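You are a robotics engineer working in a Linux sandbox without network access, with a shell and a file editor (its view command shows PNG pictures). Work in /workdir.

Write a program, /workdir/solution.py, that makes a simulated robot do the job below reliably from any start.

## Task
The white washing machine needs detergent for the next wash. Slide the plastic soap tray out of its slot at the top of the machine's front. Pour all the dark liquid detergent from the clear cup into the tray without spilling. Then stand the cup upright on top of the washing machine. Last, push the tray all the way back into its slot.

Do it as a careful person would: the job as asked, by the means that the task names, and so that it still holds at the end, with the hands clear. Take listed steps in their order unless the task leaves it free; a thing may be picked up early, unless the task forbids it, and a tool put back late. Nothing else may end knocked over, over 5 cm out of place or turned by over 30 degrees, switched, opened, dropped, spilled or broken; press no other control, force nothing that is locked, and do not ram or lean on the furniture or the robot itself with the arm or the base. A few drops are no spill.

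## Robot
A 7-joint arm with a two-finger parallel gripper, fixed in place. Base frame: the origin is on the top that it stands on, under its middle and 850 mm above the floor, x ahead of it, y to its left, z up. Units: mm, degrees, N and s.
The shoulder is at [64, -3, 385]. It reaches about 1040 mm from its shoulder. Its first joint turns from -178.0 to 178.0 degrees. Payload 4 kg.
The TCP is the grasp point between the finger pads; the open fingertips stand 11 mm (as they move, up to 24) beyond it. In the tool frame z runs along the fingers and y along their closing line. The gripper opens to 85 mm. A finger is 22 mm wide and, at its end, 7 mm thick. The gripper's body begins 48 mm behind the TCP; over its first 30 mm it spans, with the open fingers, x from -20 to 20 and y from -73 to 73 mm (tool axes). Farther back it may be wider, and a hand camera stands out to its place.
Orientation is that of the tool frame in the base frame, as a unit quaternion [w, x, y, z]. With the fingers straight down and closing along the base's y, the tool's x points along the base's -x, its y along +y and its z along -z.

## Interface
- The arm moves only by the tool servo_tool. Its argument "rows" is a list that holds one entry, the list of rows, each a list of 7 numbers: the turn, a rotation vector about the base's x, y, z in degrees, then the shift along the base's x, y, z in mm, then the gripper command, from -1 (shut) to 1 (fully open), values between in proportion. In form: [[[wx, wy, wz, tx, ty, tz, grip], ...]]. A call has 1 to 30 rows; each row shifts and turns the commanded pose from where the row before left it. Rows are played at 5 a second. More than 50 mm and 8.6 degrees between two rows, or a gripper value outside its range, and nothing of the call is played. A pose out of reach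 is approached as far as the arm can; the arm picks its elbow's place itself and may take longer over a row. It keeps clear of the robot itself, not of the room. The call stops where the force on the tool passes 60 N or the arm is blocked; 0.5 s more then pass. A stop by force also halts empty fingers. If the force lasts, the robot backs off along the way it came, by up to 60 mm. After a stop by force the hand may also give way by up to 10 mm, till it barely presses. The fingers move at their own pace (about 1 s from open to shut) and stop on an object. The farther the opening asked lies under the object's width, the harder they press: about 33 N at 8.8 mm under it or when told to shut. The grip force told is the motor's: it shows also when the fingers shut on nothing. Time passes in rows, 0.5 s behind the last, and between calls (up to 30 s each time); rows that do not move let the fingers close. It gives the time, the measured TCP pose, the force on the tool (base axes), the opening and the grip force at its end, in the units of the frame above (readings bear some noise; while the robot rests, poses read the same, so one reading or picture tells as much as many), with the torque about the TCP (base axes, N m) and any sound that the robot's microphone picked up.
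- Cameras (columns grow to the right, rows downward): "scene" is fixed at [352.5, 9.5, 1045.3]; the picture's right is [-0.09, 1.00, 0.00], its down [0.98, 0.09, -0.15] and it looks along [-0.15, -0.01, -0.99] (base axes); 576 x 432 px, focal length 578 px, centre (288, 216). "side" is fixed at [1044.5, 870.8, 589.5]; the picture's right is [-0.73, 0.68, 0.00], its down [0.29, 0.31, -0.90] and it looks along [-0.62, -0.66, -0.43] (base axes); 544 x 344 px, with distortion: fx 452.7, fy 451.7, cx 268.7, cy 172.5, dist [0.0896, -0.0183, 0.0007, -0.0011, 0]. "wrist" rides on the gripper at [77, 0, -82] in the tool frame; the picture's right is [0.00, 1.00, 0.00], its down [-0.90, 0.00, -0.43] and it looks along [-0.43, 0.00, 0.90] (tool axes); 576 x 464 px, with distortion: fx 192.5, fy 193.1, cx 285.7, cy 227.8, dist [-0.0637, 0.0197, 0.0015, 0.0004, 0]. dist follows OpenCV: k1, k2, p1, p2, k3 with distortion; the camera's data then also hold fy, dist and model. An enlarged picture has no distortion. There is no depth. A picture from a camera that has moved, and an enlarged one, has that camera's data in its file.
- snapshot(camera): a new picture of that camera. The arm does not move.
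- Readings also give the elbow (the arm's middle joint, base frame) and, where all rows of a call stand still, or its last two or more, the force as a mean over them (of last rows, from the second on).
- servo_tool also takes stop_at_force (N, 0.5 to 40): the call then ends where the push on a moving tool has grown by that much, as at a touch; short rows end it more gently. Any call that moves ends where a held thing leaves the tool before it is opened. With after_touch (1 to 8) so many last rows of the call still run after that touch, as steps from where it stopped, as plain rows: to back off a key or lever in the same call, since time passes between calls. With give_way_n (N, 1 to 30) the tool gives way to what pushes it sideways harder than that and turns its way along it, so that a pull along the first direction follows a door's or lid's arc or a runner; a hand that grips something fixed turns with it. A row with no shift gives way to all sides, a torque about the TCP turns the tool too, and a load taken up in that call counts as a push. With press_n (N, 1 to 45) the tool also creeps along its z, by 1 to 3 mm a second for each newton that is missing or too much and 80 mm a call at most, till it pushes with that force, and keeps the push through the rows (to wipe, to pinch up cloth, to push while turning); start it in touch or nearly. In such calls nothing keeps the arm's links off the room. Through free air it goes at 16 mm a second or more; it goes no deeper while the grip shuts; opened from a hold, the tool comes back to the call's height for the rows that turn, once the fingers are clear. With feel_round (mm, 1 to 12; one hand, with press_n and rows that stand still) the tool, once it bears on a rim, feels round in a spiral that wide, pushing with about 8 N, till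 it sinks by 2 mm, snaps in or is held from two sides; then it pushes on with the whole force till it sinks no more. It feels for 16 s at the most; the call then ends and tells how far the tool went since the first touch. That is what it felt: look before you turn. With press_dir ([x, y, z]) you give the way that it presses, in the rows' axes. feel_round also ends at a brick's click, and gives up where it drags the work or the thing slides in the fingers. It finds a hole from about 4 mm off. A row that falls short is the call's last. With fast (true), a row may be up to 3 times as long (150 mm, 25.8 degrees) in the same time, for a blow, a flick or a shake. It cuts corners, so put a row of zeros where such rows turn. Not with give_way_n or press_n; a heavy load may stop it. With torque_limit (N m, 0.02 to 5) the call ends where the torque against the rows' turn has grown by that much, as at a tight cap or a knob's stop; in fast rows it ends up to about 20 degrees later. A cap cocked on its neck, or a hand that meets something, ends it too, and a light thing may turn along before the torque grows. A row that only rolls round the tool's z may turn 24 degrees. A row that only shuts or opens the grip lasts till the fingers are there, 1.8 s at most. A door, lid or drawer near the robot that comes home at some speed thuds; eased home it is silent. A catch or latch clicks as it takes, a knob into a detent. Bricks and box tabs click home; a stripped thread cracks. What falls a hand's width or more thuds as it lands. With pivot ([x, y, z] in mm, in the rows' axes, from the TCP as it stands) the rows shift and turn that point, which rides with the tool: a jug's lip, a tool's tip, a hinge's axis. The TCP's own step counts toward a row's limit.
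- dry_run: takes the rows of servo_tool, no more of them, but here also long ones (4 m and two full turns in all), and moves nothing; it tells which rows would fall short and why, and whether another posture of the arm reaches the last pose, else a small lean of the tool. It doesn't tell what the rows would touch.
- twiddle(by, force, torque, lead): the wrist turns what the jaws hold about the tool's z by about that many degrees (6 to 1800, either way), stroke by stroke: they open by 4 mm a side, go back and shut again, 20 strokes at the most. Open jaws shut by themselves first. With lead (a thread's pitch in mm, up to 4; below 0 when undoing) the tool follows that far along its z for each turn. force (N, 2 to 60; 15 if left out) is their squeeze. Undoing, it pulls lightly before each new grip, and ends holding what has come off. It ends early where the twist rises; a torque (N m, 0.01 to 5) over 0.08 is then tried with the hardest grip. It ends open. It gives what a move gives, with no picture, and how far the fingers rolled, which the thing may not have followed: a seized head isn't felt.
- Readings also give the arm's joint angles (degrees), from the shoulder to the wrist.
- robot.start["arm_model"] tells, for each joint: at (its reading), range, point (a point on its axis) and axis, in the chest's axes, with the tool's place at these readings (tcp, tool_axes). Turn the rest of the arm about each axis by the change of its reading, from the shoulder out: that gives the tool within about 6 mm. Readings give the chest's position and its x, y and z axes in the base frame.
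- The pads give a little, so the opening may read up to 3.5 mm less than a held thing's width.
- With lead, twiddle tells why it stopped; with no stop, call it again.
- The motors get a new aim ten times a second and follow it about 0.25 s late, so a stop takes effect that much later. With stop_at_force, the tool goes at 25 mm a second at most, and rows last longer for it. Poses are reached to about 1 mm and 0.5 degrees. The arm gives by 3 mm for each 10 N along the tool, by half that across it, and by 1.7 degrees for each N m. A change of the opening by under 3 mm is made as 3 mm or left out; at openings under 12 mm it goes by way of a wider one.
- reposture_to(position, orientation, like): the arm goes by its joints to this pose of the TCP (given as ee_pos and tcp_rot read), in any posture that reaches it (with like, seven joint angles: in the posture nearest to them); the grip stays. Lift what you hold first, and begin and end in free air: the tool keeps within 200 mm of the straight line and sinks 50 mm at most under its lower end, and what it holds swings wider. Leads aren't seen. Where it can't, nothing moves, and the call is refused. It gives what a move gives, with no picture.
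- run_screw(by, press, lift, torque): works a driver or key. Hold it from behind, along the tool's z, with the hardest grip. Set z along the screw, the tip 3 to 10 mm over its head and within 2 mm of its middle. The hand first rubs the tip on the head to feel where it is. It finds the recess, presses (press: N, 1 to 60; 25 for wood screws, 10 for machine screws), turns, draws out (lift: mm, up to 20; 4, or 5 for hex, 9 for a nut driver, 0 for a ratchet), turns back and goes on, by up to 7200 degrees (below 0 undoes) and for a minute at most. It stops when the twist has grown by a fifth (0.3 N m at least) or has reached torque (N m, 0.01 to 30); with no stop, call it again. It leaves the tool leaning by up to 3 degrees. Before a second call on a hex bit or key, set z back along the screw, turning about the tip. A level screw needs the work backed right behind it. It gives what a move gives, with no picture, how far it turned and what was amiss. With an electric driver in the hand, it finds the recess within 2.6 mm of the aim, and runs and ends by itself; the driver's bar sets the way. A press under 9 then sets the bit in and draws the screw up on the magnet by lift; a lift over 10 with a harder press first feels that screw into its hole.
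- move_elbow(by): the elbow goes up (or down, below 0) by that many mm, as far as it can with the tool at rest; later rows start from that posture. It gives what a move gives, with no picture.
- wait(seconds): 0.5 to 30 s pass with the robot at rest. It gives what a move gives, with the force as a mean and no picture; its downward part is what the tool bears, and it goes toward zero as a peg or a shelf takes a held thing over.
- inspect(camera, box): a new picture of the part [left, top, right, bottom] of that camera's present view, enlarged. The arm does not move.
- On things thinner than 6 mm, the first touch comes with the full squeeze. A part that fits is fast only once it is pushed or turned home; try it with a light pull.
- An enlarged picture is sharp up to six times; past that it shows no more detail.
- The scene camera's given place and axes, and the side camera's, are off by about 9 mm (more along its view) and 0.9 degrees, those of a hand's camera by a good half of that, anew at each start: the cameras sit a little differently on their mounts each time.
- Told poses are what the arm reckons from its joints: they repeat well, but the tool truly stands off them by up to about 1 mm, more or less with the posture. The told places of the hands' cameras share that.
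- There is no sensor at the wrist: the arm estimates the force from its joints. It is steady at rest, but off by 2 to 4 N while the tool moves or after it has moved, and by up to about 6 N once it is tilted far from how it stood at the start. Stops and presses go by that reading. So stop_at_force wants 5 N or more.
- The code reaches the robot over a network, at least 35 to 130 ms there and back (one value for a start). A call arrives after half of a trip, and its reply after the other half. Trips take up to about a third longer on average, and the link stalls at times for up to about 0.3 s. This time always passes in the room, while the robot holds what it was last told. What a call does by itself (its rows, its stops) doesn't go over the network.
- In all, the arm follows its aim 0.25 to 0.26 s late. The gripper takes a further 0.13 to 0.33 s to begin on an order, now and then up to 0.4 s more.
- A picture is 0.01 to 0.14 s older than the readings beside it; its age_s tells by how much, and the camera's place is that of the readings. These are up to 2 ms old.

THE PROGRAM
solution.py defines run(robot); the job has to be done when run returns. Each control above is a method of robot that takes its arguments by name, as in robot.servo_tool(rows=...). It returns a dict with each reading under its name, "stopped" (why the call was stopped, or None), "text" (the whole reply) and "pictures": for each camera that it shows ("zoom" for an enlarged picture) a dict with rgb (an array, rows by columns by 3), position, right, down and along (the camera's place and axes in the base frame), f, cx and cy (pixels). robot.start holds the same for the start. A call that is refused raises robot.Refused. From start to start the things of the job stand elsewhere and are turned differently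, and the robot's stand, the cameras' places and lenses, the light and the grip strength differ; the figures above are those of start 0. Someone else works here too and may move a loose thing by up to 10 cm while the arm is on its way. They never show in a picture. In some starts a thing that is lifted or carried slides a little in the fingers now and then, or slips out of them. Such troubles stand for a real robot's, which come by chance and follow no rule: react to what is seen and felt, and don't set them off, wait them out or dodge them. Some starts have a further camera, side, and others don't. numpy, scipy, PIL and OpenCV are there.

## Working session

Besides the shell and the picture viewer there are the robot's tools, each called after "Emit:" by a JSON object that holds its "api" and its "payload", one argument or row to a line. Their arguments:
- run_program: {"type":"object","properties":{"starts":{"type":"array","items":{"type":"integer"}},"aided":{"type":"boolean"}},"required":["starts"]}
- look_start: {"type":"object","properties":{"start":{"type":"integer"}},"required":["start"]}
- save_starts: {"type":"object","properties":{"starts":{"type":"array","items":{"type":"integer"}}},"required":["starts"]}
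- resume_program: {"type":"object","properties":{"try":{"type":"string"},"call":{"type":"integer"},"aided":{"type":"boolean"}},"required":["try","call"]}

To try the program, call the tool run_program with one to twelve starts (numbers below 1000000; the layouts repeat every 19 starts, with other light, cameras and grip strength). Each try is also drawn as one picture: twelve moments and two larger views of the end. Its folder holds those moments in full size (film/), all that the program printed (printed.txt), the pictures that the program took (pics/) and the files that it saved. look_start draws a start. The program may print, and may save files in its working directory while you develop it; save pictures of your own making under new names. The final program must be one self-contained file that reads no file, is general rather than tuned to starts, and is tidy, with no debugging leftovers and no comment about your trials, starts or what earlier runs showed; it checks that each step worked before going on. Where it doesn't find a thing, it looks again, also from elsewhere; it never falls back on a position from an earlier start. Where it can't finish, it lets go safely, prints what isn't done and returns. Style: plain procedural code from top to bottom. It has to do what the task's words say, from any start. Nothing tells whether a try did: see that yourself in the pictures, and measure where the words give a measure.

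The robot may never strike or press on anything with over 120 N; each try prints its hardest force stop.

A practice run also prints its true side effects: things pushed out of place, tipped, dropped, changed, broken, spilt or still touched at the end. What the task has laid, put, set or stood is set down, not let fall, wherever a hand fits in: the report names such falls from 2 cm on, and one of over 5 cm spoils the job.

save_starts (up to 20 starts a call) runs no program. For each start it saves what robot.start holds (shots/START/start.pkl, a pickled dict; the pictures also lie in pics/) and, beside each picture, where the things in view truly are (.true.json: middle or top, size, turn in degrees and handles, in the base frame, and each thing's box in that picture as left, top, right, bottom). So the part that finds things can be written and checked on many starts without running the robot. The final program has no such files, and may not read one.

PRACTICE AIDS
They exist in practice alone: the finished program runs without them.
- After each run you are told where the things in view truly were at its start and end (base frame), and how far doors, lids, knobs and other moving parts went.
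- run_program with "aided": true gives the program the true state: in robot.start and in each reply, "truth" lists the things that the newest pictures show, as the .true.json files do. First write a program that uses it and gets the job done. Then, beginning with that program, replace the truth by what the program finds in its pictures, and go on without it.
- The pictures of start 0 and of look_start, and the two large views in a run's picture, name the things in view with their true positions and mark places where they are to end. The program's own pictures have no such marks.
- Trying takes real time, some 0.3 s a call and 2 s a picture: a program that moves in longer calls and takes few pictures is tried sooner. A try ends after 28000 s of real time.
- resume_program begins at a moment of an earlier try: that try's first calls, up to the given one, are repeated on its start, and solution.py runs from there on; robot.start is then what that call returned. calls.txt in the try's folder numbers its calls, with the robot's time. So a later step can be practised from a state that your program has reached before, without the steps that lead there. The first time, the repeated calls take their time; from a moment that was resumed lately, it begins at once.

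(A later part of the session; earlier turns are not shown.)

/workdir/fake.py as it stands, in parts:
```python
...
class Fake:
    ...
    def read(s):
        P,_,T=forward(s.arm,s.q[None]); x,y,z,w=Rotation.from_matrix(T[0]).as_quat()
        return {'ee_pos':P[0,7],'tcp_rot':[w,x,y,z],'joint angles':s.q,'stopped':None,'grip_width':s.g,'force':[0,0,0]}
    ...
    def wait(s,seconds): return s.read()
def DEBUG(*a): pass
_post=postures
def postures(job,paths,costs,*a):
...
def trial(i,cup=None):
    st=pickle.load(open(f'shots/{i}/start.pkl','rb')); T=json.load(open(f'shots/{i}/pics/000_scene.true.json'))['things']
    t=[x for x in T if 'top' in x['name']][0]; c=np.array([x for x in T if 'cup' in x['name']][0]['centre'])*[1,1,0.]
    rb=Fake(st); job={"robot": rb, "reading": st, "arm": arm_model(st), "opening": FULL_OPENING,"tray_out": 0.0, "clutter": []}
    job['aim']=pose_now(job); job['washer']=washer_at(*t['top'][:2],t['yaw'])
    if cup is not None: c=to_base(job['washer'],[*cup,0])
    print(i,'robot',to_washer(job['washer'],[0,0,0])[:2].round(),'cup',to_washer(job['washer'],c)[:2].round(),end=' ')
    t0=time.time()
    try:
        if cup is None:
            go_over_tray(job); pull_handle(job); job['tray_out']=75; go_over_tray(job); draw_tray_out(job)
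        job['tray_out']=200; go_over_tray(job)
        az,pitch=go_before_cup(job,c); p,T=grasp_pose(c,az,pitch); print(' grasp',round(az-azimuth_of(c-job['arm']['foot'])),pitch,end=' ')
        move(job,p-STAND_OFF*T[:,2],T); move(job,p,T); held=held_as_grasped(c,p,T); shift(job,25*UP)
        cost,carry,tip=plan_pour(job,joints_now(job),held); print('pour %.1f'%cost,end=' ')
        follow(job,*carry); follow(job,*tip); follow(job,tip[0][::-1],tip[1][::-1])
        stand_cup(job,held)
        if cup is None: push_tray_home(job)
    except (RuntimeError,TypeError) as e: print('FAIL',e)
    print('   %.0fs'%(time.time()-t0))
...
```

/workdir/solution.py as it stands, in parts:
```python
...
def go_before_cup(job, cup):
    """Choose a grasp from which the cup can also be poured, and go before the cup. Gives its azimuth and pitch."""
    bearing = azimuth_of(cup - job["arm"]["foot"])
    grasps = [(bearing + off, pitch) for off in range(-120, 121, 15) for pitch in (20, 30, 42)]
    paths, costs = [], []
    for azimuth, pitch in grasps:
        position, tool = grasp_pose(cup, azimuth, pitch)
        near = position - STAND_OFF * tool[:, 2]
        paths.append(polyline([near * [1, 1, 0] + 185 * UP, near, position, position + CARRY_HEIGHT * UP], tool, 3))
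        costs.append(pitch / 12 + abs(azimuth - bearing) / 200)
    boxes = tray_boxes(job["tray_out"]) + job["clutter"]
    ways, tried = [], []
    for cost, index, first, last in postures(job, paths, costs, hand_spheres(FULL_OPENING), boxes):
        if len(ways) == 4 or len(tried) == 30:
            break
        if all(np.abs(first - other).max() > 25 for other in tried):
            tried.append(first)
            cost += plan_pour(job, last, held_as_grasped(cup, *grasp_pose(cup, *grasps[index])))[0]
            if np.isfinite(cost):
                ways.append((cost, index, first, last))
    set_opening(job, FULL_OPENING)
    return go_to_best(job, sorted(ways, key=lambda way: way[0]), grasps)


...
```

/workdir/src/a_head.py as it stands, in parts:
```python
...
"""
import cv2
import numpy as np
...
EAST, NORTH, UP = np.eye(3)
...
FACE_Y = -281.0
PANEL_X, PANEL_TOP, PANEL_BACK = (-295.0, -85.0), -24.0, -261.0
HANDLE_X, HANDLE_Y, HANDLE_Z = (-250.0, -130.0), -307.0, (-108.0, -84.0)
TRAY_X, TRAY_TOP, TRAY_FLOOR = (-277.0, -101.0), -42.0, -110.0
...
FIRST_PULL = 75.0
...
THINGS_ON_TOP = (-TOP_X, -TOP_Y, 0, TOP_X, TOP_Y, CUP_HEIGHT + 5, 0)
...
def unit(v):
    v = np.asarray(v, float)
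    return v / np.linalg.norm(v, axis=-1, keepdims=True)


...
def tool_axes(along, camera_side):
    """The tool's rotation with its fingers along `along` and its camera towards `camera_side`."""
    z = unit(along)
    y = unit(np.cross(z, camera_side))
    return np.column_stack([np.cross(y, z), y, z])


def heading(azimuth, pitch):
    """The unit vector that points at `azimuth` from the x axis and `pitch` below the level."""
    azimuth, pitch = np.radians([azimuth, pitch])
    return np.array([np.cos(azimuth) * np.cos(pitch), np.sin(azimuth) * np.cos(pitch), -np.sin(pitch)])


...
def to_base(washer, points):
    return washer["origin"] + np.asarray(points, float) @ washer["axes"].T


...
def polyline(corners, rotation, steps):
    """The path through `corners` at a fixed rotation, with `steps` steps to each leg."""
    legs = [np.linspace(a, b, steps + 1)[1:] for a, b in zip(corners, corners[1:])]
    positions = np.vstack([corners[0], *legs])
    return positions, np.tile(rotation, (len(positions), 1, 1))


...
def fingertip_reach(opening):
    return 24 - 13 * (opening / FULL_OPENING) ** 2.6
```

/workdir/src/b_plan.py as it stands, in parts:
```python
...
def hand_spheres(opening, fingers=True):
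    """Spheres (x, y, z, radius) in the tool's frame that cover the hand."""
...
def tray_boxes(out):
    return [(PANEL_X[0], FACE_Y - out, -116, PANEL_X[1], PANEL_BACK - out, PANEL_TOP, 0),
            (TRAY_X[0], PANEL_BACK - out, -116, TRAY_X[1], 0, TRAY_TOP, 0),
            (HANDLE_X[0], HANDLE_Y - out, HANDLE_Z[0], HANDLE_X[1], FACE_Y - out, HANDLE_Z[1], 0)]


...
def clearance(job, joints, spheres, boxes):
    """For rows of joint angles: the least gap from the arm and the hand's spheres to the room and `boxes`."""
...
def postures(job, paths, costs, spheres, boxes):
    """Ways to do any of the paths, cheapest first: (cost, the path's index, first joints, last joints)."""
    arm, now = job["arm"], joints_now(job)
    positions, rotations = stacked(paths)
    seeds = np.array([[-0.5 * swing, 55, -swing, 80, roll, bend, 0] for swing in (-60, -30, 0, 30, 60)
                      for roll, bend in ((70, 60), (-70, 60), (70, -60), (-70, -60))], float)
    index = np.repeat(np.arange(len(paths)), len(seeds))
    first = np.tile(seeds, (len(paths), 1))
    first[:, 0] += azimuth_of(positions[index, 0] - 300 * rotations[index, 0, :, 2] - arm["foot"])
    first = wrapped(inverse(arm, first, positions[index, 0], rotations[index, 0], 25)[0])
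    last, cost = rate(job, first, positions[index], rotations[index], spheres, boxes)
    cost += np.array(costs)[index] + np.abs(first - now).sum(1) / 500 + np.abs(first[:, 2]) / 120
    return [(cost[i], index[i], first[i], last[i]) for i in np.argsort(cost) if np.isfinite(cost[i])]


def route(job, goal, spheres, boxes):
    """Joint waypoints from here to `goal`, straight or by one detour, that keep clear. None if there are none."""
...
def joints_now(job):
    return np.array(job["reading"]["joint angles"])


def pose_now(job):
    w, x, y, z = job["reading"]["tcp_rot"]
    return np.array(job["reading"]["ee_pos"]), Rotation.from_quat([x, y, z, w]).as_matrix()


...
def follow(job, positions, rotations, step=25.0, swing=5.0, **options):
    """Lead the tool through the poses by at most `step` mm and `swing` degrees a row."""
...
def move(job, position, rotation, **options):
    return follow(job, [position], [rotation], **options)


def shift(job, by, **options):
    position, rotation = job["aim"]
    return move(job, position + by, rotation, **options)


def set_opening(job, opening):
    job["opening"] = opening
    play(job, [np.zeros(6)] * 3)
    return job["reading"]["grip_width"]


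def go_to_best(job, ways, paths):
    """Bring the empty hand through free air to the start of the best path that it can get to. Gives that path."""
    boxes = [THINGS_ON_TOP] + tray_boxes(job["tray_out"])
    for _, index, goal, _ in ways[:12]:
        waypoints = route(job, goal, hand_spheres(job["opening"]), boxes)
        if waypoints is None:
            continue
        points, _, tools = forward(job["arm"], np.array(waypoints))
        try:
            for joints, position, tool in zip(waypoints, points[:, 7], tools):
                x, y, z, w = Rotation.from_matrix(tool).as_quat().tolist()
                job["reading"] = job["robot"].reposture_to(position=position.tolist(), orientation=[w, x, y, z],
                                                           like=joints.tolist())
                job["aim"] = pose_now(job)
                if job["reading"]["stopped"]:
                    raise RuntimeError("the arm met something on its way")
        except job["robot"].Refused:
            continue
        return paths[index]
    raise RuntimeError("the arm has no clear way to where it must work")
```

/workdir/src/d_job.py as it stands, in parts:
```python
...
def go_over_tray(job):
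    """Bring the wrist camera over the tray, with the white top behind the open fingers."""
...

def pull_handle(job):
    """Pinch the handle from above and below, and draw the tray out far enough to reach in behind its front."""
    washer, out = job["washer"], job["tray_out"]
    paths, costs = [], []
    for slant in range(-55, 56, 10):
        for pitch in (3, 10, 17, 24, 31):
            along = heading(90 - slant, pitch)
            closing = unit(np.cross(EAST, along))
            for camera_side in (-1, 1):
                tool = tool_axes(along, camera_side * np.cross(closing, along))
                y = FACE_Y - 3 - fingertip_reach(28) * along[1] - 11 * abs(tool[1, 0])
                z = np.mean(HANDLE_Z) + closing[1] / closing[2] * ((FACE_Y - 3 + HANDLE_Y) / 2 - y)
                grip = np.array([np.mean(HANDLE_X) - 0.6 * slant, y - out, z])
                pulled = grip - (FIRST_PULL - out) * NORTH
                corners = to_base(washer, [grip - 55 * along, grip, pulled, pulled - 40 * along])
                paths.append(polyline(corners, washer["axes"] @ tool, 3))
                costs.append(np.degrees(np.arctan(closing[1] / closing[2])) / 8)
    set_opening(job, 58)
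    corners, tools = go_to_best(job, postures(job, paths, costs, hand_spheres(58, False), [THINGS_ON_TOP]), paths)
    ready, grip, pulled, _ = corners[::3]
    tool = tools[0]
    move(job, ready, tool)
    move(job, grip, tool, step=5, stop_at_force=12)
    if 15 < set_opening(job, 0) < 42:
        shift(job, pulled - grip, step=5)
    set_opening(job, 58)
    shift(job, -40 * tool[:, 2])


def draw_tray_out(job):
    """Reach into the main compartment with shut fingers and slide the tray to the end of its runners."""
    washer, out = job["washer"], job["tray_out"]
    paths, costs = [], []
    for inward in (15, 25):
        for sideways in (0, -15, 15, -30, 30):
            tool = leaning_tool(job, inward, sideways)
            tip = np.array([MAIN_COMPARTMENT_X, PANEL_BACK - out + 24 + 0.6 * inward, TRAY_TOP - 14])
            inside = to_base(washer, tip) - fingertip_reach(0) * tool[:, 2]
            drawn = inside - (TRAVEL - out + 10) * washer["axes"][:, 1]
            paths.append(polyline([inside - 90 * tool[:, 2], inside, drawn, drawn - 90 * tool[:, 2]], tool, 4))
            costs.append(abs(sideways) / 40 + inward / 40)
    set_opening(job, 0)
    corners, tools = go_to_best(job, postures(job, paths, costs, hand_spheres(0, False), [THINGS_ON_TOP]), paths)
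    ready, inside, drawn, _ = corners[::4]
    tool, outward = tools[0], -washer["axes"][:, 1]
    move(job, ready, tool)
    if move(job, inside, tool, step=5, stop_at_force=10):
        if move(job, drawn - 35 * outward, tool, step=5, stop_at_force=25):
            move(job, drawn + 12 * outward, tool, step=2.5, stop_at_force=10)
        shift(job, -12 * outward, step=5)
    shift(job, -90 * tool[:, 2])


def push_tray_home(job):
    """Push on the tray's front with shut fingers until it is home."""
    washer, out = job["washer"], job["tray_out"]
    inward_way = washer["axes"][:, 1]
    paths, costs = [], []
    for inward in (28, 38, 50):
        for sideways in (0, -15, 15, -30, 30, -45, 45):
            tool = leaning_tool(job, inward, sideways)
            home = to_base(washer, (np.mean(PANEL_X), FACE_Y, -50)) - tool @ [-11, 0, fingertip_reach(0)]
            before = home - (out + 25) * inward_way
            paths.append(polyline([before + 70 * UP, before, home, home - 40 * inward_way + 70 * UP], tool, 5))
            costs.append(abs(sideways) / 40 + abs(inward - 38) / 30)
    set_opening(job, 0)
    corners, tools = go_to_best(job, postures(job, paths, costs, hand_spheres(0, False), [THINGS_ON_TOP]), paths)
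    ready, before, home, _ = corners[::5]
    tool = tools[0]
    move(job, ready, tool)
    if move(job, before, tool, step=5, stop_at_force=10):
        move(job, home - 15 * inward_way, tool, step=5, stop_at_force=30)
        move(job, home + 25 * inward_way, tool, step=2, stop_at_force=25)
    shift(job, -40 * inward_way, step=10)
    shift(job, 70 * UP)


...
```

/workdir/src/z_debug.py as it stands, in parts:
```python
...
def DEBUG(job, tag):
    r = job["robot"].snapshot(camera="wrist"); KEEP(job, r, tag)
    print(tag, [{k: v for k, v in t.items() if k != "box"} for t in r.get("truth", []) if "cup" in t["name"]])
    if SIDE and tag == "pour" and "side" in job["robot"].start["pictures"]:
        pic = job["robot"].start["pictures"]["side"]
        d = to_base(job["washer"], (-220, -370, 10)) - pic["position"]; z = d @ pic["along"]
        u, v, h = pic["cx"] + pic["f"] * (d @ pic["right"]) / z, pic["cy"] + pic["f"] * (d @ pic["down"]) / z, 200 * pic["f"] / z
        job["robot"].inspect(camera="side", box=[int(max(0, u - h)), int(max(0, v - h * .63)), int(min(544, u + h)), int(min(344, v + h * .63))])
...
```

```bash
cd /workdir; python3 - <<'E'
p='src/a_head.py'; s=open(p).read()
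s=s.replace('(-108.0, -84.0)','(-106.0, -81.0)'); open(p,'w').write(s)
p='src/b_plan.py'; s=open(p).read()
s=s.replace('for swing in (-60, -30, 0, 30, 60)','for swing in range(-80, 81, 20)'); open(p,'w').write(s)
p='src/d_job.py'; s=open(p).read()
a=s.index('def pull_handle'); b=s.index('def draw_tray_out')
s=s[:a]+'''def handle_grip(slant, pitch, camera_side):
    """A pinch on the handle's top and lower edge, with the upper fingertip just off the tray's front.
    Gives the TCP and the tool's rotation in the washer's frame, and the closing line's lean from the vertical."""
    along = heading(90 - slant, pitch)
    closing = unit(np.cross(EAST, along))
    tool = tool_axes(along, camera_side * np.cross(closing, along))
    upper_y = FACE_Y - 1.5 - 7 * closing[1]
    y = upper_y - fingertip_reach(30) * along[1] - 15 * closing[1] - 11 * abs(tool[1, 0])
    z = np.mean(HANDLE_Z) + closing[1] / closing[2] * ((upper_y + HANDLE_Y) / 2 - y)
    return np.array([np.mean(HANDLE_X) - 0.6 * slant, y, z]), tool, np.degrees(np.arcsin(closing[1]))


def pull_handle(job):
    """Pinch the handle and draw the tray off its catch, if the arm reaches, far enough to get in behind its front."""
    washer, out = job["washer"], job["tray_out"]
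    paths, costs = [], []
    for slant, pitch, camera_side in product(range(-55, 56, 10), range(3, 32, 7), (-1, 1)):
        grip, tool, lean = handle_grip(slant, pitch, camera_side)
        for end in (FIRST_PULL, 25) if out < 10 else (FIRST_PULL,):
            corners = [grip - out * NORTH - 45 * tool[:, 2], grip - out * NORTH,
                       grip - end * NORTH, grip - end * NORTH - 35 * tool[:, 2]]
            paths.append(polyline(to_base(washer, corners), washer["axes"] @ tool, 3))
            costs.append(lean / 8 + (2.5 if end < FIRST_PULL else 0) if lean < 34 else np.inf)
    set_opening(job, 45)
    corners, tools = go_to_best(job, postures(job, paths, costs, hand_spheres(45, False), [THINGS_ON_TOP]), paths)
    ready, grip, pulled, away = corners[::3]
    tool = tools[0]
    move(job, ready, tool)
    move(job, grip, tool, step=5, stop_at_force=12)
    if 18 < set_opening(job, 0) < 40:
        PULLTEST(job, tool)
        move(job, pulled, tool, step=5)
    set_opening(job, 45)
    move(job, away, tool, step=10)


'''+s[b:]
s=s.replace('''        move(job, home + 25 * inward_way, tool, step=2, stop_at_force=25)
    shift(job, -40 * inward_way, step=10)
    shift(job, 70 * UP)''','''        move(job, home + 25 * inward_way, tool, step=2, stop_at_force=25)
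    back = pose_now(job)[0] - 40 * inward_way
    follow(job, [back, back + 70 * UP], [tool, tool], step=15)''')
open(p,'w').write(s)
p='src/a_head.py'; s=open(p).read()
s=s.replace('import cv2','from itertools import product\n\nimport cv2'); open(p,'w').write(s)
s=open('fake.py').read()
s=s.replace("def DEBUG(*a): pass","def DEBUG(*a): pass\nPULLTEST=DEBUG")
s=s.replace("pull_handle(job); job['tray_out']=75","pull_handle(job); job['tray_out']=25; go_over_tray(job); pull_handle(job); job['tray_out']=75")
open('fake.py','w').write(s)
E
cat >> src/z_debug.py <<'E'
def PULLTEST(job, tool):
    n = job["washer"]["axes"][:, 1]; f0 = np.array(job["reading"]["force"]); p0 = pose_now(job)[0]; out = []
    if job["tray_out"] > 3: return
    for i in range(14):
        shift(job, -2.5 * n, step=2.5); out.append(round(float((job["reading"]["force"] - f0) @ n)))
        if (p0 - pose_now(job)[0]) @ n > 9: break
    print("CATCH", out, "grip", job["reading"]["grip_force"], "lean", np.degrees(np.arccos(abs(tool[2, 1]))).round())
E
python3 fake.py 0 5 11 | grep -v push; cat src/{a_head,b_plan,c_truth,d_job,z_debug}.py > solution.py
```

```text
0 robot [ 180. -105.] cup [-260.  161.]   pull_hand 1359 2.9(1.8) #26;  pull_hand 597 2.5(0.7) #1;  draw_tray 127 2.3(0.6) #5;  go_before 352 2.6(1.9) #15; grasp -45 20 pour 0.5 place cost 0.6677777777777778
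5 robot [-720.  -55.] cup [-197. -223.]   pull_hand 674 4.7(2.9) #208;  pull_hand 280 3.3(2.1) #112;  draw_tray 63 2.5(0.6) #5;  go_before 496 2.7(1.9) #33; grasp 45 20 pour 1.1 place cost 0.2818554174503785
11 robot [ 180. -105.] cup [-149.   -9.]   pull_hand 56 6.3(2.1) #6;FAIL the arm has no clear way to where it must work
   5s
```

```bash
cd /workdir; cat > t11.py <<'E'
exec(open('fake.py').read().split("if __name__")[0])
np.set_printoptions(precision=0,suppress=True,linewidth=200)
_g=go_to_best
def go_to_best(job,ways,paths):
    if len(paths)>100:
        print('\nnow',joints_now(job))
        for c,i,a,b in ways[:12]+ways[12::5]: print('%.1f'%c,i,a,b,clearance(job,np.array([a,b]),hand_spheres(45),[THINGS_ON_TOP]+tray_boxes(0)), route(job,a,hand_spheres(45),[THINGS_ON_TOP]+tray_boxes(0)) is not None)
    return _g(job,ways,paths)
trial(11)
E
python3 t11.py
```

```text
11 robot [ 180. -105.] cup [-149.   -9.]   pull_hand 56 6.3(2.1) #6;
now [ 70.  29.  -2. 120.   2.  31.  62.]
6.3 6 [166. 117.  52.  70. -13.  67. -55.] [158. 118.  58.  53. -11.  79. -54.] [15. 19.] False
6.7 6 [162. 113.  44.  70.  -1.  66. -63.] [155. 114.  48.  53.   1.  78. -60.] [15. 10.] False
6.8 6 [161. 113.  44.  70.  -0.  66. -64.] [154. 114.  47.  53.   2.  78. -61.] [15. 10.] False
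7.2 10 [163. 109.  46.  79.  -6.  57. -66.] [157. 109.  49.  63.  -5.  68. -64.] [19. 15.] False
7.4 10 [162. 108.  45.  79.  -4.  57. -67.] [156. 109.  48.  63.  -3.  68. -65.] [19. 13.] False
7.7 7 [161. 113.  44.  70.  -0.  66. -64.] [159. 114.  45.  66.   1.  69. -63.] [15. 21.] False
7.8 7 [162. 113.  44.  70.  -1.  66. -63.] [159. 114.  46.  66.  -1.  69. -62.] [15. 22.] False
7.8 3 [159. 118.  43.  61.   4.  76. -58.] [157. 119.  44.  56.   5.  79. -57.] [11. 17.] False
7.8 3 [159. 119.  43.  61.   4.  76. -58.] [157. 119.  45.  56.   4.  79. -57.] [11. 17.] False
7.9 10 [167. 113.  53.  79. -18.  59. -58.] [160. 113.  58.  63. -15.  70. -58.] [16. 24.] False
8.7 34 [163. 114.  67.  77. -38.  67. -42.] [155. 114.  71.  60. -34.  78. -47.] [26. 11.] False
8.8 34 [163. 114.  67.  77. -38.  68. -42.] [156. 114.  72.  60. -35.  78. -46.] [26. 11.] False
8.8 7 [166. 117.  52.  70. -13.  67. -55.] [163. 118.  54.  66. -12.  70. -55.] [15. 28.] False
9.4 11 [162. 108.  45.  79.  -4.  57. -67.] [160. 108.  46.  74.  -4.  60. -67.] [19. 23.] False
9.8 97 [ 95. 101. -43.  52.  73. 106.  88.] [ 98. 102. -43.  45.  73. 107.  92.] [21. 15.] True
10.1 11 [157. 104.  36.  79.   9.  57. -77.] [155. 105.  37.  74.   9.  60. -76.] [15. 10.] False
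10.3 99 [ 93. 103. -50.  51.  79. 109. -93.] [ 96. 104. -50.  45.  80. 110. -89.] [27. 19.] True
10.4 35 [163. 114.  67.  77. -38.  68. -42.] [160. 115.  69.  72. -37.  70. -43.] [26. 24.] False
11.0 117 [ 96. 102. -37.  39.  63. 107.  98.] [ 99. 104. -37.  31.  63. 109. 102.] [19. 11.] True
11.3 117 [ 98. 100. -29.  40.  55. 104. 100.] [100. 103. -28.  32.  56. 107. 104.] [13.  6.] True
11.4 33 [161. 111.  62.  77. 149. -65. -46.] [159. 112.  63.  72. 150. -67. -47.] [26. 20.] False
FAIL the arm has no clear way to where it must work
   8s
```

```bash
cd /workdir; python3 - <<'E'
p='src/b_plan.py'; s=open(p).read()
s=s.replace('''    for _, index, goal, _ in ways[:12]:
        waypoints''','''    tried = []
    for _, index, goal, _ in ways:
        if len(tried) == 12 or any(np.abs(goal - other).max() < 25 for other in tried):
            continue
        tried.append(goal)
        waypoints''')
open(p,'w').write(s)
E
python3 fake.py 11; cat src/{a_head,b_plan,c_truth,d_job,z_debug}.py > solution.py
```

```text
11 robot [ 180. -105.] cup [-149.   -9.]   pull_hand 56 6.3(2.1) #6;  pull_hand 18 6.2(2.1) #3;FAIL the arm has no clear way to where it must work
   4s
```

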